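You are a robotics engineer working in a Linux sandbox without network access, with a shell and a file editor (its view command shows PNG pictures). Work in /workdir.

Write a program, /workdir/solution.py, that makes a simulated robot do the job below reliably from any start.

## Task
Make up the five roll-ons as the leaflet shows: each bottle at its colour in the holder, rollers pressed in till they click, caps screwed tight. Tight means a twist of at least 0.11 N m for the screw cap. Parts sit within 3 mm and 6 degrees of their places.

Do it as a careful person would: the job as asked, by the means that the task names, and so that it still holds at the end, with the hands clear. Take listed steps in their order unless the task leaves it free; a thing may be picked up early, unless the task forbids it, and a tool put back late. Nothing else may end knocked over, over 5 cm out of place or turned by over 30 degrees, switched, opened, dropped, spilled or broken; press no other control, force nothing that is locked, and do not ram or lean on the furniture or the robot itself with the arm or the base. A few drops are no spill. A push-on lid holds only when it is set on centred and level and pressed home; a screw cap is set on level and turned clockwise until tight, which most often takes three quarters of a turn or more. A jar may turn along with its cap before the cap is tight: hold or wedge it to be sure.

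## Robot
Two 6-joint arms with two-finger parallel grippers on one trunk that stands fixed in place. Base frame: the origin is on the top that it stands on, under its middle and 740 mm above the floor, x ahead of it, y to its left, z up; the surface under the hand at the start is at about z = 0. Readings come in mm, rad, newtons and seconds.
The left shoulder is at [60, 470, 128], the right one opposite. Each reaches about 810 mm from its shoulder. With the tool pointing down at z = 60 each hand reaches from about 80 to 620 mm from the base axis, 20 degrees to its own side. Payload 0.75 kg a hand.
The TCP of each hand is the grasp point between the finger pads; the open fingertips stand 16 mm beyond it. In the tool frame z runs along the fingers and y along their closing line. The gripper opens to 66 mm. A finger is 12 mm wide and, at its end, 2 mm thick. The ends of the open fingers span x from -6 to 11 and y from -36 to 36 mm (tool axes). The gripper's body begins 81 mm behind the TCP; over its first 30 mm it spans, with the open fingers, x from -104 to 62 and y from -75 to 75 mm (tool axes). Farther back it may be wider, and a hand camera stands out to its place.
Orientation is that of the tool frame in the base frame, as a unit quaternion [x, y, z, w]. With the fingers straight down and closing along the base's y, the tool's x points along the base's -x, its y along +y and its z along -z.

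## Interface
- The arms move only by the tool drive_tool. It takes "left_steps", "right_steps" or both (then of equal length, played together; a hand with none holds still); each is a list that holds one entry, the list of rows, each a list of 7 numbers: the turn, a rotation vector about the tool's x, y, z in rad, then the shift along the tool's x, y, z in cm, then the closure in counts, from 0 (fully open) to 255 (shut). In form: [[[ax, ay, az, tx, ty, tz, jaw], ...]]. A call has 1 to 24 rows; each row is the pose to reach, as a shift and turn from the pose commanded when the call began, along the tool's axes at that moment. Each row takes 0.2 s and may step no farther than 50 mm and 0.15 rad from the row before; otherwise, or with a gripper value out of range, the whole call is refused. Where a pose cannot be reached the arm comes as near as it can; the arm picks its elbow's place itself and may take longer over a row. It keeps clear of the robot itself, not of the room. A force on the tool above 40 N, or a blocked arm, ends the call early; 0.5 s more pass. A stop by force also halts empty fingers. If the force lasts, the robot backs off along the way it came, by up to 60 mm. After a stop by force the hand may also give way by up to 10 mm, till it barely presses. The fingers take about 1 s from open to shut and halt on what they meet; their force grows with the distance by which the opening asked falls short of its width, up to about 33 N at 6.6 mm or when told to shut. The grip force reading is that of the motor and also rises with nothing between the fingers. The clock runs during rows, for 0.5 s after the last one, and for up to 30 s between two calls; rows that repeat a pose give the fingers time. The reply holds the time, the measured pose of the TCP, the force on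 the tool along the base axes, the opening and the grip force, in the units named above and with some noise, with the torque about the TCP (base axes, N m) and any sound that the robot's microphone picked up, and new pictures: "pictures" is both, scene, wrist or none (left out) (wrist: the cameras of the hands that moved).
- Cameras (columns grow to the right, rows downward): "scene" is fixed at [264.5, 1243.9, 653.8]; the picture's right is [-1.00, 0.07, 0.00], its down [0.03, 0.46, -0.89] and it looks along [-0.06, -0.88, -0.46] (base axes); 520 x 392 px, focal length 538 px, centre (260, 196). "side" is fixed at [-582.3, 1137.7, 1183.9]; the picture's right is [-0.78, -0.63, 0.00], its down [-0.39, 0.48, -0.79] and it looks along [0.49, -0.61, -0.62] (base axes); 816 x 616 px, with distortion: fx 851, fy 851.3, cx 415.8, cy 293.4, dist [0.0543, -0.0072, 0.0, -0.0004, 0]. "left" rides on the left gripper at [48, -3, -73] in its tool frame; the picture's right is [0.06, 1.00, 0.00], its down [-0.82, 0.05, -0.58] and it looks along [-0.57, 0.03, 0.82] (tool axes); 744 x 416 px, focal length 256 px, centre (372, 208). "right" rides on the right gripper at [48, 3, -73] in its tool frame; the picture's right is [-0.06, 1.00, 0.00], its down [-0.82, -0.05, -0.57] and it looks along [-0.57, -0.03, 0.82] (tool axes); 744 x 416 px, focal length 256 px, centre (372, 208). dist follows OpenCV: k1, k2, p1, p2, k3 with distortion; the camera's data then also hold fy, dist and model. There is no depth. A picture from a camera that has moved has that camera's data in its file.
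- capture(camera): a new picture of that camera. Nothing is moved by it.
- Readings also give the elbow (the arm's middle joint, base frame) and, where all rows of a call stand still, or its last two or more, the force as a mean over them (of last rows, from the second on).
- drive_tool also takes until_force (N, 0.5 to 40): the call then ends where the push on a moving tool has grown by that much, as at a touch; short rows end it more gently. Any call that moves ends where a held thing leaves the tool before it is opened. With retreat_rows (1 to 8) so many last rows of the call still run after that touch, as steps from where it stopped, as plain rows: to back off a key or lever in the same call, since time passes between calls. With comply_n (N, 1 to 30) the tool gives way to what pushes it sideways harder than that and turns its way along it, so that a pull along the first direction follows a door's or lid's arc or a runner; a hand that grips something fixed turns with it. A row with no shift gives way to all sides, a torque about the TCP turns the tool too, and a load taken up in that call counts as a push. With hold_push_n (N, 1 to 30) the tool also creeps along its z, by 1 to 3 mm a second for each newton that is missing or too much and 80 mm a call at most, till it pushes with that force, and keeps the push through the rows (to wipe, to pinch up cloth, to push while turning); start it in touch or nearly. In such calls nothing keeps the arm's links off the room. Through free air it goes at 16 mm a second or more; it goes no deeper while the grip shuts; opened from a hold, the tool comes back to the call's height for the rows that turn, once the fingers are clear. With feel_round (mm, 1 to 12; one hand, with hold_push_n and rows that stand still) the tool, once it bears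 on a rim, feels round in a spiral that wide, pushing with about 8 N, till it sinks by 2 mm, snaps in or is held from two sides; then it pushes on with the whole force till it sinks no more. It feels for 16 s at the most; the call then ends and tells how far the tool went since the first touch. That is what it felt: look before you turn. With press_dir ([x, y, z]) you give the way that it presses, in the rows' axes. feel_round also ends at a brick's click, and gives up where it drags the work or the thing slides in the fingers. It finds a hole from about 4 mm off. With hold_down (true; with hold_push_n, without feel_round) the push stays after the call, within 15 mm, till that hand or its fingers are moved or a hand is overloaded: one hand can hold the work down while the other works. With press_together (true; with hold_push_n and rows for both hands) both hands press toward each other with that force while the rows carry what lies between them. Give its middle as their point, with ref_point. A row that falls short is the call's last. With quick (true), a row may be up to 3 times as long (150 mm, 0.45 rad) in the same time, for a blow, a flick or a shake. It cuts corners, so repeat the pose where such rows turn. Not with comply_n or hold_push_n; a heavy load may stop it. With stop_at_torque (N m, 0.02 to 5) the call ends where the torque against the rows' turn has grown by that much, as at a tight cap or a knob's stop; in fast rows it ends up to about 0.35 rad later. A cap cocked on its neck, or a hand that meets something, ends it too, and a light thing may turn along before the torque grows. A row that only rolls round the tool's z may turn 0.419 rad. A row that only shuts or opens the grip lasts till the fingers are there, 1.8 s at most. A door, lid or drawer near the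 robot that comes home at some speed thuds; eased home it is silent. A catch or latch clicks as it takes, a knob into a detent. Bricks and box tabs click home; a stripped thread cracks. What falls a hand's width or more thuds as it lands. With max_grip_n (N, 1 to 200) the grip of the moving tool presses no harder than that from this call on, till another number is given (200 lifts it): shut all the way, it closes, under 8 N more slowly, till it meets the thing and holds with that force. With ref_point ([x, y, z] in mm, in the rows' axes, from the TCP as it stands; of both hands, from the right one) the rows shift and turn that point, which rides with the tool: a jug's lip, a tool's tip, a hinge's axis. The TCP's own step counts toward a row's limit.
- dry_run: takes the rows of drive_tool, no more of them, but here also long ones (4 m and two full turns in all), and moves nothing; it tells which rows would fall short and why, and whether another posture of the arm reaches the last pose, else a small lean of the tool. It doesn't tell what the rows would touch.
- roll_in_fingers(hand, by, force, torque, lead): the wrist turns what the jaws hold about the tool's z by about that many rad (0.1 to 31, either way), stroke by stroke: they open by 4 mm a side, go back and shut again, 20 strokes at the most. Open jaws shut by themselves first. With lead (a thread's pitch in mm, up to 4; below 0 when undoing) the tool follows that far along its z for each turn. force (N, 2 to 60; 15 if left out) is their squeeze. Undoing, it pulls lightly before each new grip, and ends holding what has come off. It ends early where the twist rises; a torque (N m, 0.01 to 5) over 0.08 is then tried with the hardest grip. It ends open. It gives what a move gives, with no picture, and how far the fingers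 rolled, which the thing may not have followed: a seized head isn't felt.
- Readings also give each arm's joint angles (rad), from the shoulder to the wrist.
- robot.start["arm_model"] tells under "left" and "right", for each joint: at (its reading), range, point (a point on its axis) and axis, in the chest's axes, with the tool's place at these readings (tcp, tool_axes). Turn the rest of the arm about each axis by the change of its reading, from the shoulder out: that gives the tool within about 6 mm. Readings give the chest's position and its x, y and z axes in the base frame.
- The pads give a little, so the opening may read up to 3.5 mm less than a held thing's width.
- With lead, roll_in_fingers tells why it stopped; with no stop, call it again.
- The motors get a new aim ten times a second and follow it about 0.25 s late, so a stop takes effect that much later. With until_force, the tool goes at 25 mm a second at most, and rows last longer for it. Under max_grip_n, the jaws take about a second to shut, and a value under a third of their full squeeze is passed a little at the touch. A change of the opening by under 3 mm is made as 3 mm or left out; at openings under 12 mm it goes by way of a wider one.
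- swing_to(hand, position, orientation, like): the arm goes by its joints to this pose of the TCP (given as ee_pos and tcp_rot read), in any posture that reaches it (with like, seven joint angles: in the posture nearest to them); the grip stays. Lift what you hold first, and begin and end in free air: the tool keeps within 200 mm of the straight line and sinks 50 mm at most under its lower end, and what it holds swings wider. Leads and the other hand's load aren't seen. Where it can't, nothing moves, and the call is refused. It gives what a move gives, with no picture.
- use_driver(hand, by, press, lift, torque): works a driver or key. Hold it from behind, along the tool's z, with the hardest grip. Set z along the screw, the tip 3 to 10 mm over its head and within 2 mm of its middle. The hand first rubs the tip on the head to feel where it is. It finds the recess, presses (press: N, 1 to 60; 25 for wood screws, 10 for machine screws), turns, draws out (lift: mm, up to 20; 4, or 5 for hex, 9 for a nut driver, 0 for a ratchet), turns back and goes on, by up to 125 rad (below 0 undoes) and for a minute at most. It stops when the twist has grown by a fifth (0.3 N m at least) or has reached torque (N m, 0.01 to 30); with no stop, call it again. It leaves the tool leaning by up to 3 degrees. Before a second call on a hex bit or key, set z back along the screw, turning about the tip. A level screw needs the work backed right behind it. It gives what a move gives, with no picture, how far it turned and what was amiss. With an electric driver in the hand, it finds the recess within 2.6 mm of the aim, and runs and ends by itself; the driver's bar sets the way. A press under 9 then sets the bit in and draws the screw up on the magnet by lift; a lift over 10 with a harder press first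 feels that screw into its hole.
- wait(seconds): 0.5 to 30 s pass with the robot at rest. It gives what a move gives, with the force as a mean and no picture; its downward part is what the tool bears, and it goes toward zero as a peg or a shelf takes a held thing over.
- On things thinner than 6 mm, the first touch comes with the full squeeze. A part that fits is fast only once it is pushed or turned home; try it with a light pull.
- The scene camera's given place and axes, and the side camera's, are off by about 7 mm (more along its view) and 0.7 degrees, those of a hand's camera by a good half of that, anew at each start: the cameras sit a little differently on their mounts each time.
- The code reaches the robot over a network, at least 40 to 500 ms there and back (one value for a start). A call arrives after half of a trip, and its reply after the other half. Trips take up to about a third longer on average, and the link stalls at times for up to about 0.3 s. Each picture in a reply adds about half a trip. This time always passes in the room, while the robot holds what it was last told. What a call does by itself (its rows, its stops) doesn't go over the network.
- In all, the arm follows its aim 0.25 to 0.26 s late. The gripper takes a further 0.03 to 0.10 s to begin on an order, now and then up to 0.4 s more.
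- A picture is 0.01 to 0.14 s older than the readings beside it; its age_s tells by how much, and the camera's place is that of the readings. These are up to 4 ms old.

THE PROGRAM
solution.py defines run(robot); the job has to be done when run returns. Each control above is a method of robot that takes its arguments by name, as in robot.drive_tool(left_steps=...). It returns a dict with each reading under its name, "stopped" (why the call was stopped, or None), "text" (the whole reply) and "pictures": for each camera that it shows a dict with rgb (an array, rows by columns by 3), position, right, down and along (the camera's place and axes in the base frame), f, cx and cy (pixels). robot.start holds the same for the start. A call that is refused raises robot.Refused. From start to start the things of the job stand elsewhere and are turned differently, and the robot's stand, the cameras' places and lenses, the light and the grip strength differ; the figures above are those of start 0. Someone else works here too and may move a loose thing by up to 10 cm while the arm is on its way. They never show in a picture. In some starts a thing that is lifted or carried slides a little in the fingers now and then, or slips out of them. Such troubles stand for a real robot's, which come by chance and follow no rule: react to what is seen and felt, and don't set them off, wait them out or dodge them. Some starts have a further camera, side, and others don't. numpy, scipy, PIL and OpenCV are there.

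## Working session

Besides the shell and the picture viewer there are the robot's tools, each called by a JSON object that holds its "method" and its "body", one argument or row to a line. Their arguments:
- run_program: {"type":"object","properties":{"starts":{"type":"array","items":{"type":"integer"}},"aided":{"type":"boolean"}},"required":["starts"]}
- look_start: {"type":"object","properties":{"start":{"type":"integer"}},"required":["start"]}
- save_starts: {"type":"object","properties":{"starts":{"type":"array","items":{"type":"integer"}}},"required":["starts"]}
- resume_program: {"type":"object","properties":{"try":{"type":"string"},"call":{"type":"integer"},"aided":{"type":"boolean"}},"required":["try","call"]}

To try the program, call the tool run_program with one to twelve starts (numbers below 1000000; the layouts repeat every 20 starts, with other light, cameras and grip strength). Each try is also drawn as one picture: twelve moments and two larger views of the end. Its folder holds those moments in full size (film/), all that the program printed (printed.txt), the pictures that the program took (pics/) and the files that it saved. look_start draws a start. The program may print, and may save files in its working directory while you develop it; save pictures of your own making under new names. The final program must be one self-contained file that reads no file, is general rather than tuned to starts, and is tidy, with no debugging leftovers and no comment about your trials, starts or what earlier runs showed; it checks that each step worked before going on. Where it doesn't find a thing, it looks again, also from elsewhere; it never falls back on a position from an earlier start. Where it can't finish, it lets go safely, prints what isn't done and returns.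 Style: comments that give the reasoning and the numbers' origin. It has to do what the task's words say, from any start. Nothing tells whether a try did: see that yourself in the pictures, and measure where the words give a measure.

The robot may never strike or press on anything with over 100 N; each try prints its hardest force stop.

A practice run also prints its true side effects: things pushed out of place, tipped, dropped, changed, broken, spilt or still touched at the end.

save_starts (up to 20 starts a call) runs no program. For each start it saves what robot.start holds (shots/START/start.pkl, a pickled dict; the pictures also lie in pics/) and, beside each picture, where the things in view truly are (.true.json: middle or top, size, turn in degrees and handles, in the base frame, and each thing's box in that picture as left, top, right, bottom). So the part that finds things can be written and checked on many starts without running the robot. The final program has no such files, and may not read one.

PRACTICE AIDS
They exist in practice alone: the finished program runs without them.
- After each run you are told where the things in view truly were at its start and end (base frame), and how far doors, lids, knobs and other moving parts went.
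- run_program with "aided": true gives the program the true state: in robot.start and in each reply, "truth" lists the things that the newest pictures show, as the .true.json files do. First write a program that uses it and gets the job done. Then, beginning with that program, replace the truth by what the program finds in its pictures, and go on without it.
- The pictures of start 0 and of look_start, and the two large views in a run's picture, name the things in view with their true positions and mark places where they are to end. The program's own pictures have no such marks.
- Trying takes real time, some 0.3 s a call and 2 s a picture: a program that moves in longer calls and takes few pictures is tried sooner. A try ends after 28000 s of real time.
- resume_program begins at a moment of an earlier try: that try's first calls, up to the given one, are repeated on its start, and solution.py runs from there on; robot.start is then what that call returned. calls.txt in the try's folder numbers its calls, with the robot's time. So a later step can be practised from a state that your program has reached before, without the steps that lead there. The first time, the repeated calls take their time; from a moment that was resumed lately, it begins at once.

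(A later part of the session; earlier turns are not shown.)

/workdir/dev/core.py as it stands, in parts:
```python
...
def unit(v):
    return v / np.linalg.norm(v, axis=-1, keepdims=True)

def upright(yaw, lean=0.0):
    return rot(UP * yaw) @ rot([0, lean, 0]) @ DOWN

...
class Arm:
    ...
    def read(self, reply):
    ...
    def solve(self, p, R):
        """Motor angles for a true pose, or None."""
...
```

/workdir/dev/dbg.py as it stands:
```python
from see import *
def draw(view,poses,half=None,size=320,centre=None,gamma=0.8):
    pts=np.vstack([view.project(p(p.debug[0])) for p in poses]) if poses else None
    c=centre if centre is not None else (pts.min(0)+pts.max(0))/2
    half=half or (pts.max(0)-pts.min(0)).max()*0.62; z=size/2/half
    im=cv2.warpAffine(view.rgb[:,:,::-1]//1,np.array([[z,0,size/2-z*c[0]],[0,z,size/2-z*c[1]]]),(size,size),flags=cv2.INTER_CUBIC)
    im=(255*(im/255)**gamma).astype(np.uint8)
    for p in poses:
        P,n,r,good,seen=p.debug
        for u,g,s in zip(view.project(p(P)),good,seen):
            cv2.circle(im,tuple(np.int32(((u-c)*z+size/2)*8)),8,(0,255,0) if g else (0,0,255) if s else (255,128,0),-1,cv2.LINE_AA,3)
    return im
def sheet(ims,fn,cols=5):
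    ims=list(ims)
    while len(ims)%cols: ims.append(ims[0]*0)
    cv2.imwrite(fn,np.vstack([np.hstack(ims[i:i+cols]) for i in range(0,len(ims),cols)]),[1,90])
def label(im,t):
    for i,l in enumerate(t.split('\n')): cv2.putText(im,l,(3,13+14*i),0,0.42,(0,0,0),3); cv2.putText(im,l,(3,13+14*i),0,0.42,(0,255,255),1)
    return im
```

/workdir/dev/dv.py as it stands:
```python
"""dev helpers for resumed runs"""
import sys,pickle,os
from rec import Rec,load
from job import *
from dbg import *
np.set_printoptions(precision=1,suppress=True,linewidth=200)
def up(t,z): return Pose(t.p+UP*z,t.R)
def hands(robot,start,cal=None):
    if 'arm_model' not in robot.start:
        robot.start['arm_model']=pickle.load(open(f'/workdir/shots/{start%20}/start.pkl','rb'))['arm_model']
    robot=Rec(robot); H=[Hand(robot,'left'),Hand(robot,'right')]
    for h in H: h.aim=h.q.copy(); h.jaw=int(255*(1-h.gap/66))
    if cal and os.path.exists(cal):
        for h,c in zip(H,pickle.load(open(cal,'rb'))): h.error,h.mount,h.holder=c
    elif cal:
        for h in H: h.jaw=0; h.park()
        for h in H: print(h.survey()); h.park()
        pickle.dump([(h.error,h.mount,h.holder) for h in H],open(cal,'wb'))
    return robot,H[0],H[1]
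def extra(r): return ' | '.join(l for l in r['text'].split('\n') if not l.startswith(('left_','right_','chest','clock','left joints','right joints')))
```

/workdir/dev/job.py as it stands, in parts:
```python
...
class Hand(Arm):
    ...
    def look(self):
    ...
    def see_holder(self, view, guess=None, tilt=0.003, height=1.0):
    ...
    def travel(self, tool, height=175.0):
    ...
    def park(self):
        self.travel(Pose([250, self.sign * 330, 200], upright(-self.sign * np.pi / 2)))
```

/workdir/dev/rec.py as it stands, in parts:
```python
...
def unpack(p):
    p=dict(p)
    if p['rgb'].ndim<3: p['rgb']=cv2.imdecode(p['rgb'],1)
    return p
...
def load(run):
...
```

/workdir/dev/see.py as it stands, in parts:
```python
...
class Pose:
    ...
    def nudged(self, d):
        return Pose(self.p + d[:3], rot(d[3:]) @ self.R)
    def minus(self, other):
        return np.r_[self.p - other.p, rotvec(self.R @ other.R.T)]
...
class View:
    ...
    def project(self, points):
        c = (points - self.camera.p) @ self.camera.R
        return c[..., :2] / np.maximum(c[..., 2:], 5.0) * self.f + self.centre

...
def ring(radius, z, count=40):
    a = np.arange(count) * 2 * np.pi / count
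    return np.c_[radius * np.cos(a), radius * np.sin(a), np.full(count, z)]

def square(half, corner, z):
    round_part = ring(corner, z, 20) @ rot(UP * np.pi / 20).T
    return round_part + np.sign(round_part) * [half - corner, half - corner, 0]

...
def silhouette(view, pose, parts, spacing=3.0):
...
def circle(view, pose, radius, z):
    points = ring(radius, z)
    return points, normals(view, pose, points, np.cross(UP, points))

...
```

View /workdir/runs/015_start0/b.jpg

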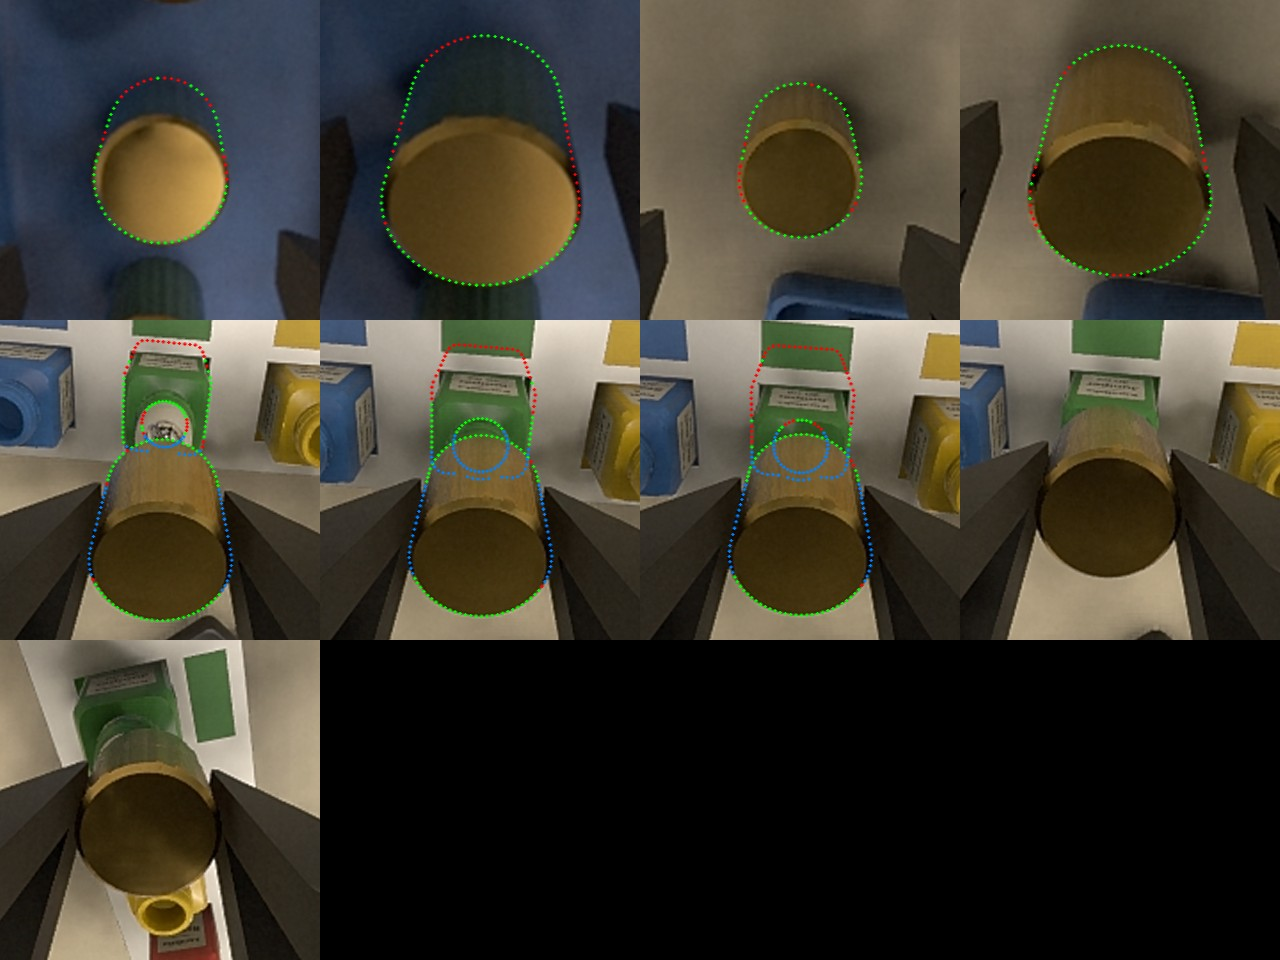

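```bash
cd /workdir; cat > solution.py <<'E'
import sys
sys.path.insert(0,'/workdir/dev')
from dv import *
def run(robot):
    robot,L,R=hands(robot,0,'/workdir/dev/cal0.pkl'); ims=[]
    h=L; h.jaw=0; k=2; B=h.holder*Pose([(k-2)*PITCH,POCKET_Y,FLOOR]); yaw=h.holder.yaw-np.pi/2
    def views(h,p,yaw,sets):
        for lean,back,z in sets:
            d=np.array([np.cos(yaw),np.sin(yaw),0])
            try: h.travel(Pose(p-d*back+UP*z,upright(yaw,lean)))
            except Trouble: continue
            h.look()
    views(h,B([0,0,80]),yaw,[(0,0,40),(0,0,70),(-0.4,20,35),(-0.7,35,20),(-0.9,40,10),(0.5,0,45)])
    views(h,B([0,0,80]),yaw+np.pi,[(0,0,40),(0,0,70),(-0.4,20,35),(-0.7,35,20),(0.5,0,45)])
    h.park(); h=R; h.jaw=0
    views(h,np.array([249,-82,30.]),0.3,[(0,0,40),(0,0,70),(-0.4,20,35),(-0.7,35,30),(0.5,0,45)])
    views(h,np.array([292,-280,30.]),np.pi/2,[(0,0,40),(0,0,70),(-0.4,20,35),(-0.7,35,30),(0.5,0,45)])
E
```

```text
(no output)
```

{"method": "resume_program", "body": {
  "try": "013_start0",
  "call": 280,
  "aided": true
}}

```text
start 0: the program ran to its end; ended at 447 s after 74 calls; force stops 0; side effects: none; picture: runs/016_start0/film.png
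truly, at the start (base frame, mm): capping holder middle [218.0, 138.0, 16.0], turned -29.0 degrees; red scent bottle middle [330.0, 418.0, 40.0], turned -74.0 degrees; yellow scent bottle middle [312.0, 480.0, 40.0], turned -74.0 degrees; green scent bottle middle [278.0, 370.0, 40.0], turned -74.0 degrees; blue scent bottle middle [348.0, 357.0, 40.0], turned -74.0 degrees; purple scent bottle middle [260.0, 431.0, 40.0], turned -74.0 degrees; ball roller middle [256.0, -82.0, 24.0], turned -96.0 degrees; screw cap middle [318.0, -89.0, 21.0], turned -96.0 degrees; ball roller middle [251.0, -130.0, 24.0], turned -96.0 degrees; screw cap middle [313.0, -136.0, 21.0], turned -96.0 degrees; ball roller middle [246.0, -178.0, 24.0], turned -96.0 degrees; screw cap middle [308.0, -184.0, 21.0], turned -96.0 degrees; ball roller middle [242.0, -226.0, 24.0], turned -96.0 degrees; screw cap middle [303.0, -232.0, 21.0], turned -96.0 degrees; ball roller middle [237.0, -273.0, 24.0], turned -96.0 degrees; screw cap middle [298.0, -280.0, 21.0], turned -96.0 degrees
truly, at the end (base frame, mm): capping holder middle [218.0, 138.0, 16.0], turned -29.0 degrees; red scent bottle middle [119.0, 198.0, 44.0], turned 151.0 degrees; yellow scent bottle middle [169.0, 171.0, 44.0], turned 61.0 degrees; green scent bottle middle [221.0, 143.0, 44.0], turned 60.0 degrees; blue scent bottle middle [271.0, 116.0, 44.0], turned 60.0 degrees; purple scent bottle middle [323.0, 88.0, 44.0], turned 59.0 degrees; ball roller middle [256.0, -82.0, 24.0], turned -96.0 degrees; screw cap middle [318.0, -89.0, 21.0], turned -96.0 degrees; ball roller middle [221.0, 143.0, 84.0], turned 54.0 degrees; screw cap middle [313.0, -136.0, 21.0], turned -96.0 degrees; ball roller middle [246.0,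 -178.0, 24.0], turned -96.0 degrees; screw cap middle [308.0, -184.0, 21.0], turned -96.0 degrees; ball roller middle [242.0, -226.0, 24.0], turned -96.0 degrees; screw cap middle [303.0, -232.0, 21.0], turned -96.0 degrees; ball roller middle [237.0, -273.0, 24.0], turned -96.0 degrees; screw cap middle [298.0, -280.0, 21.0], turned -96.0 degrees
```

```bash
cd /workdir/dev; cat >> dv.py <<'E'
class Replay:
    def __init__(s,start): s.start=start
    def capture(s,camera): return s.next
def views(run,cal):
    """calibrated views of all captures of a run"""
    from rec import unpack
    L=load(run); r=Replay(L[0][2]); H={s:Hand(r,s) for s in('left','right')}
    for h,c in zip(H.values(),pickle.load(open(cal,'rb')) if isinstance(cal,str) else cal): h.error,h.mount,h.holder=c
    n=0; out=[]
    for name,k,rep in L[1:]:
        if name in('note','refused'): continue
        n+=1
        if name=='capture':
            c=k['camera']; r.next={'pictures':{c:unpack(rep['pictures'][c])}}
            v=H[c].look(); v.n=n; v.hand=H[c]; v.gap=H[c].gap; v.truth=rep.get('truth'); out.append(v)
        elif name!='dry_run':
            for h in H.values(): h.read(rep)
    return out
def ortho(v,p,half=25,z0=-5,z1=45,s=9):
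    """picture laid on the upright plane through p that faces the camera"""
    d=unit((p-v.camera.p)*[1,1,0]); side=np.cross(d,UP)
    a,z=np.meshgrid(np.arange(-half*s,half*s)/s,z1-np.arange((z1-z0)*s)/s)
    uv=np.float32(v.project(p+a[...,None]*side+z[...,None]*UP))
    im=cv2.remap(v.rgb[:,:,::-1].copy(),uv[...,0],uv[...,1],cv2.INTER_CUBIC)
    return (255*(im/255)**0.75).astype(np.uint8)
E
cat > c5.py <<'E'
from dv import *
V=views('016_start0','cal0.pkl'); ims=[]
for v in V:
    h=v.hand
    if h.side=='left':
        H=h.see_holder(v,h.holder); H=H or h.holder
        p=H([0,POCKET_Y,80])
    else: p=np.array([249,-82,25.]) if len(ims)<16 else np.array([292,-280,25.])
    d=p-v.camera.p; el=np.degrees(np.arctan2(-d[2],np.hypot(*d[:2])))
    ims.append(label(draw(v,[],half=256/np.linalg.norm(d)*28,centre=v.project(p)),'%d el %.0f d %.0f'%(v.n,el,np.linalg.norm(d))))
sheet(ims,'../v1.jpg',5)
E
python3 c5.py
```

```text
(no output)
```

View /workdir/v1.jpg

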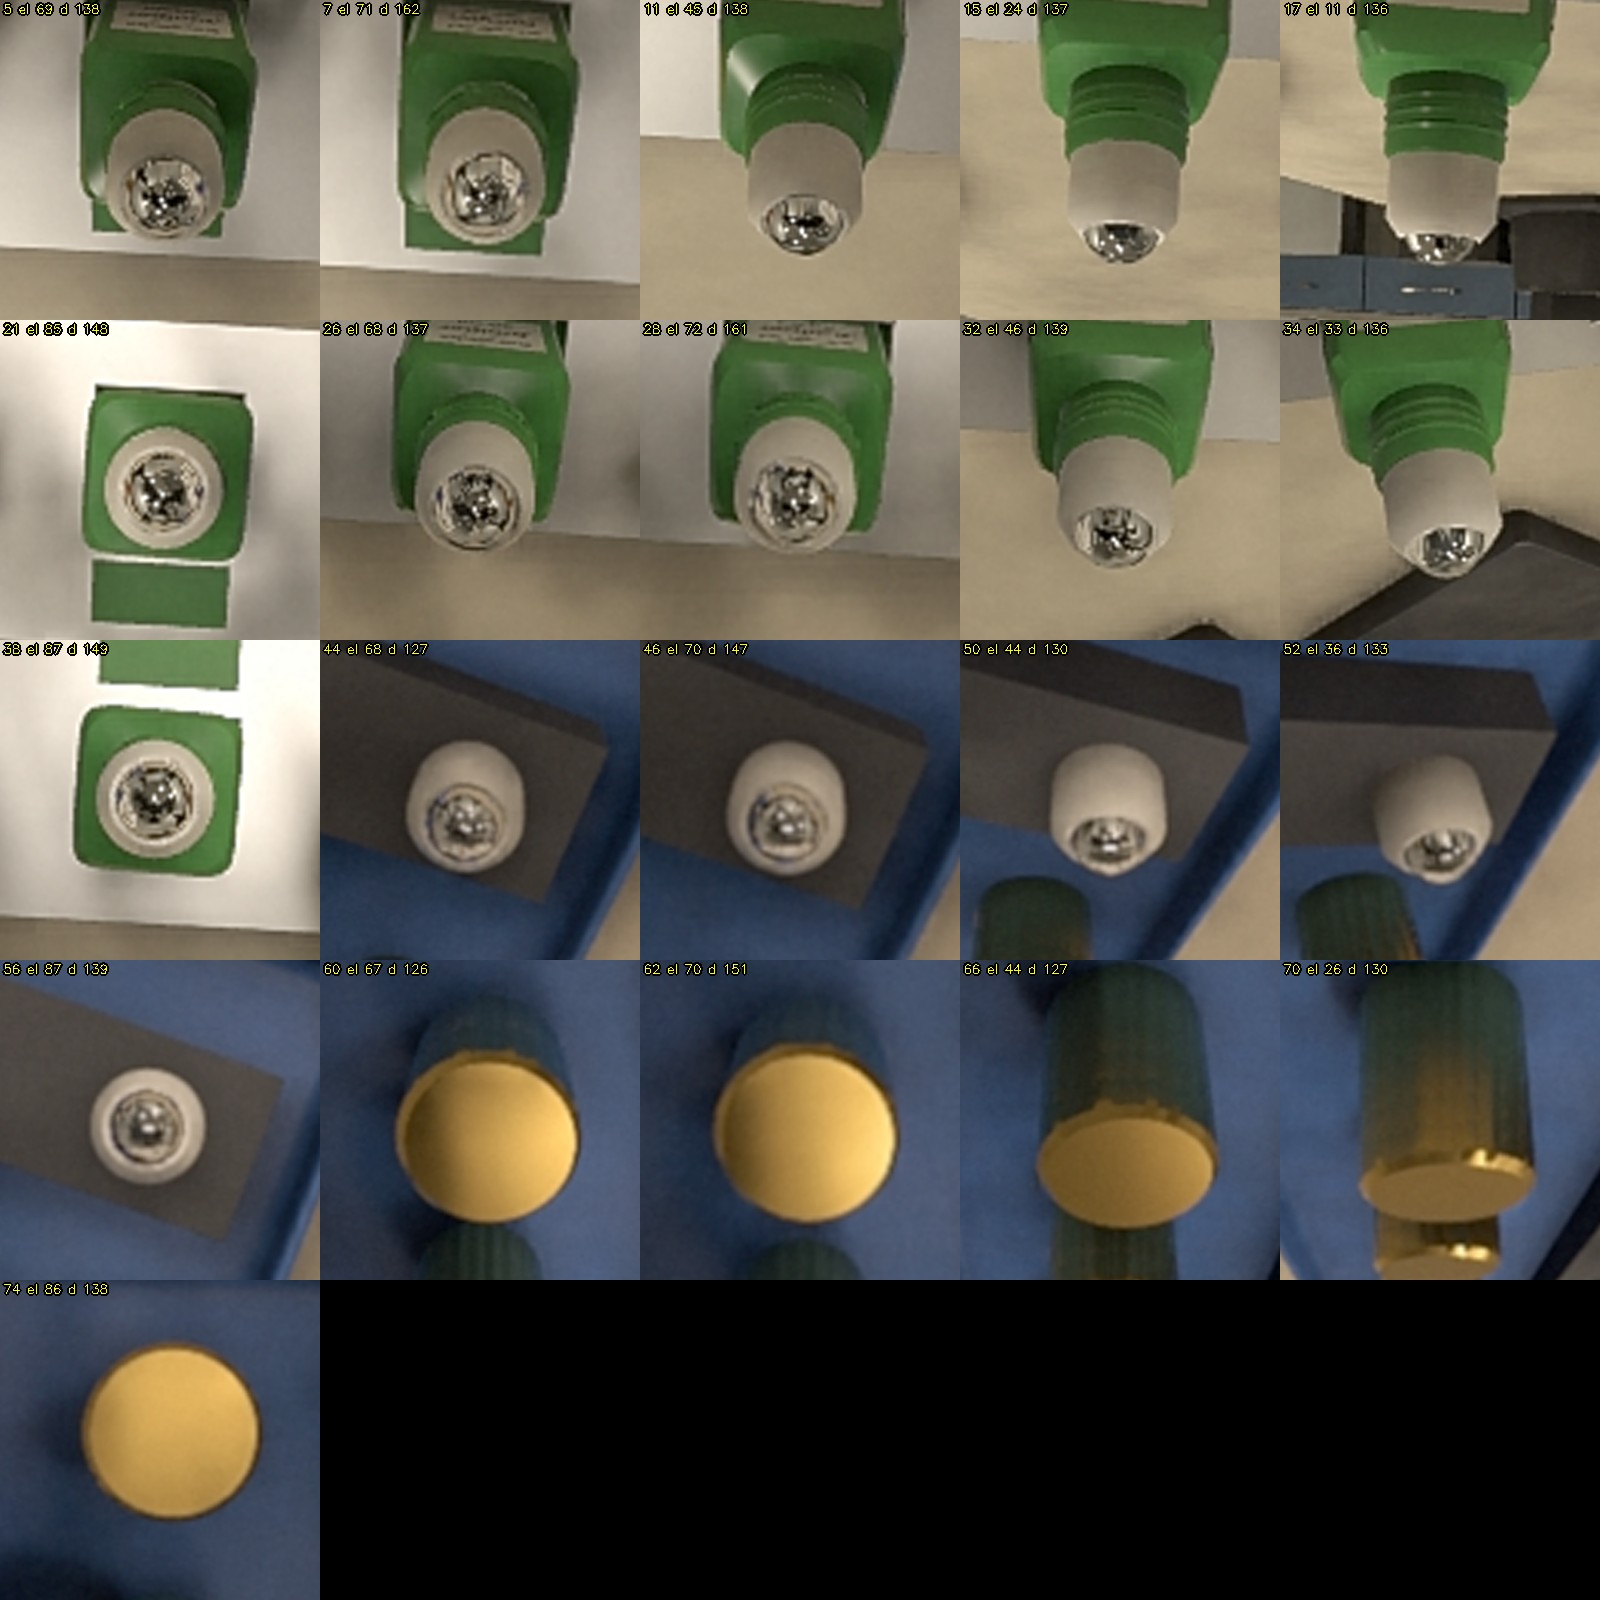

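```bash
cd /workdir/dev; cat > c6.py <<'E'
from dv import *
np.set_printoptions(precision=2)
V=views('016_start0','cal0.pkl')
def ball(r,zc): return [ring(r*np.cos(a),zc+r*np.sin(a)) for a in (0.3,0.6,0.9,1.2,1.5)]
def roller(x):
    rb,z1,r2,z2,rball=x[:5]
    return [np.vstack([ring(rb,9),ring(rb,z1),ring(r2,z2)]),np.vstack(ball(rball,27-rball))]
def bottle(x):
    half,c,zb,h2,c2,zs,rn=x
    return [np.vstack([square(half,c,20),square(half,c,zb),square(h2,c2,zs)]),np.vstack([ring(rn,zs),ring(rn,72)])]
def cap(x):
    r,z1,r2,z2=x
    return [np.vstack([ring(r,0),ring(r,z1),ring(r2,z2)])]
def optimise(items,edges,x0,sig,name,prior):
    """Gauss-Newton on shape, poses refitted"""
    x=np.array(x0,float); poses=[p for v,p in items]
    for it in range(6):
        A=np.diag(1/np.square(sig)); b=A@(x-x0); sup=[]
        for i,(v,p0) in enumerate(items):
            p=fit(v,edges(x),p0,prior,(8,5,3,2) if it==0 else (3,2),poses[i]); poses[i]=p; sup.append(p.support)
            P,N,r,good,seen=p.debug; uv=v.project(p(P))+r[:,None]*N; uv,N=uv[good],N[good]
            def miss(x,p):
                E=edges(x)(v,p); U=np.vstack([v.project(p(e[0])) for e in E]); M=np.vstack([e[1] for e in E])
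                j=np.argmin(np.linalg.norm(U[None]-uv[:,None],axis=2),axis=1)
                return np.sum((U[j]-uv)*M[j],axis=1)*np.sign(np.sum(M[j]*N,axis=1))
            r0=miss(x,p)
            Js=np.array([(miss(x+d*0.15,p)-miss(x-d*0.15,p))/0.3 for d in np.eye(len(x))]).T
            Jp=np.array([(miss(x,p.nudged(d))-r0)/d.max() for d in np.diag([.1,.1,.1,.003,.003,.003])]).T
            W=np.diag(1/np.square(prior)); Hi=np.linalg.inv(Jp.T@Jp+W); g=Jp.T@r0+W@p.minus(p0)
            A+=Js.T@Js-Js.T@Jp@Hi@Jp.T@Js; b+=Js.T@r0-Js.T@Jp@Hi@g
        x-=np.linalg.solve(A,b)
    print(name,x,np.sqrt(np.diag(np.linalg.inv(A))),np.round(sup,2)); print(np.array([p.minus(it[1])[:3] for p,it in zip(poses,items)]).T)
    return [draw(v,[p]) for (v,_),p in zip(items,poses)]
def top_edges(x):
    def edges(v,p):
        P,N=silhouette(v,p,bottle(x[5:])+[a+UP*63 for a in roller(x)]); k=(P[:,2]>26)
        return [(P[k],N[k],anything,0.),(*circle(v,p,x[2],63+x[3]),anything,0.)]+[(lambda P,N:(P[m],N[m],anything,0.))(*c) for c in [circle(v,p,x[0],72)] for m in [(p(c[0])-p.p)[:,:2]@unit((v.camera.p-p.p)[:2])>3]]
    return edges
items=[]
for v in V[:11]:
    H=v.hand.see_holder(v,v.hand.holder)
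    if H and H.count>100: items.append((v,H*Pose([0,POCKET_Y,FLOOR])))
ims=optimise(items,top_edges,[9.5,20.5,7.5,23,7,16,5,55,12,5,58,10.4],[.5,1.5,1,1.5,1,.3,1,2,2,2,2,.5],'top',np.array([3,3,.5,.003,.003,.05]))
def cap_edges(x): return lambda v,p:[(*silhouette(v,p,cap(x)),anything,0.),(*circle(v,p,x[2],x[3]),anything,0.)]
ims+=optimise([(v,Pose([292,-280,4])) for v in V[16:]],cap_edges,[14.5,33,13.3,34.5],[.5,1,1,.3],'cap',np.array([5,5,1,.003,.003,.001]))
sheet(ims,'../v1.jpg',5)
E
python3 c6.py
```

```text
top [ 9.59 19.22  7.28 22.56  6.41 16.11  4.88 53.83 12.    5.   58.   10.54] [0.05 0.22 0.04 0.07 0.37 0.04 0.21 0.23 2.   2.   2.   0.08] [0.82 0.68 0.79 0.9  0.9  0.81 0.85 0.84 0.79 0.94 0.97]
[[ 0.25 -0.19  0.36  0.29  0.52  0.42  0.37  0.32  0.44  0.45  0.34]
 [-1.09 -1.88 -1.26 -1.15 -0.56 -0.76 -0.85 -0.98 -0.56 -0.49 -0.93]
 [-0.04  0.   -0.05  0.13  0.2   0.11 -0.06 -0.04  0.01  0.14  0.02]]
cap [14.35 32.72 13.31 34.59] [0.05 0.19 0.05 0.13] [0.83 0.83 0.89 0.91 0.46]
[[-1.51 -1.41 -1.1  -0.98 -2.35]
 [-1.26 -1.32 -1.59 -1.44 -1.74]
 [-0.01  0.01  0.54  0.78 -0.9 ]]
```

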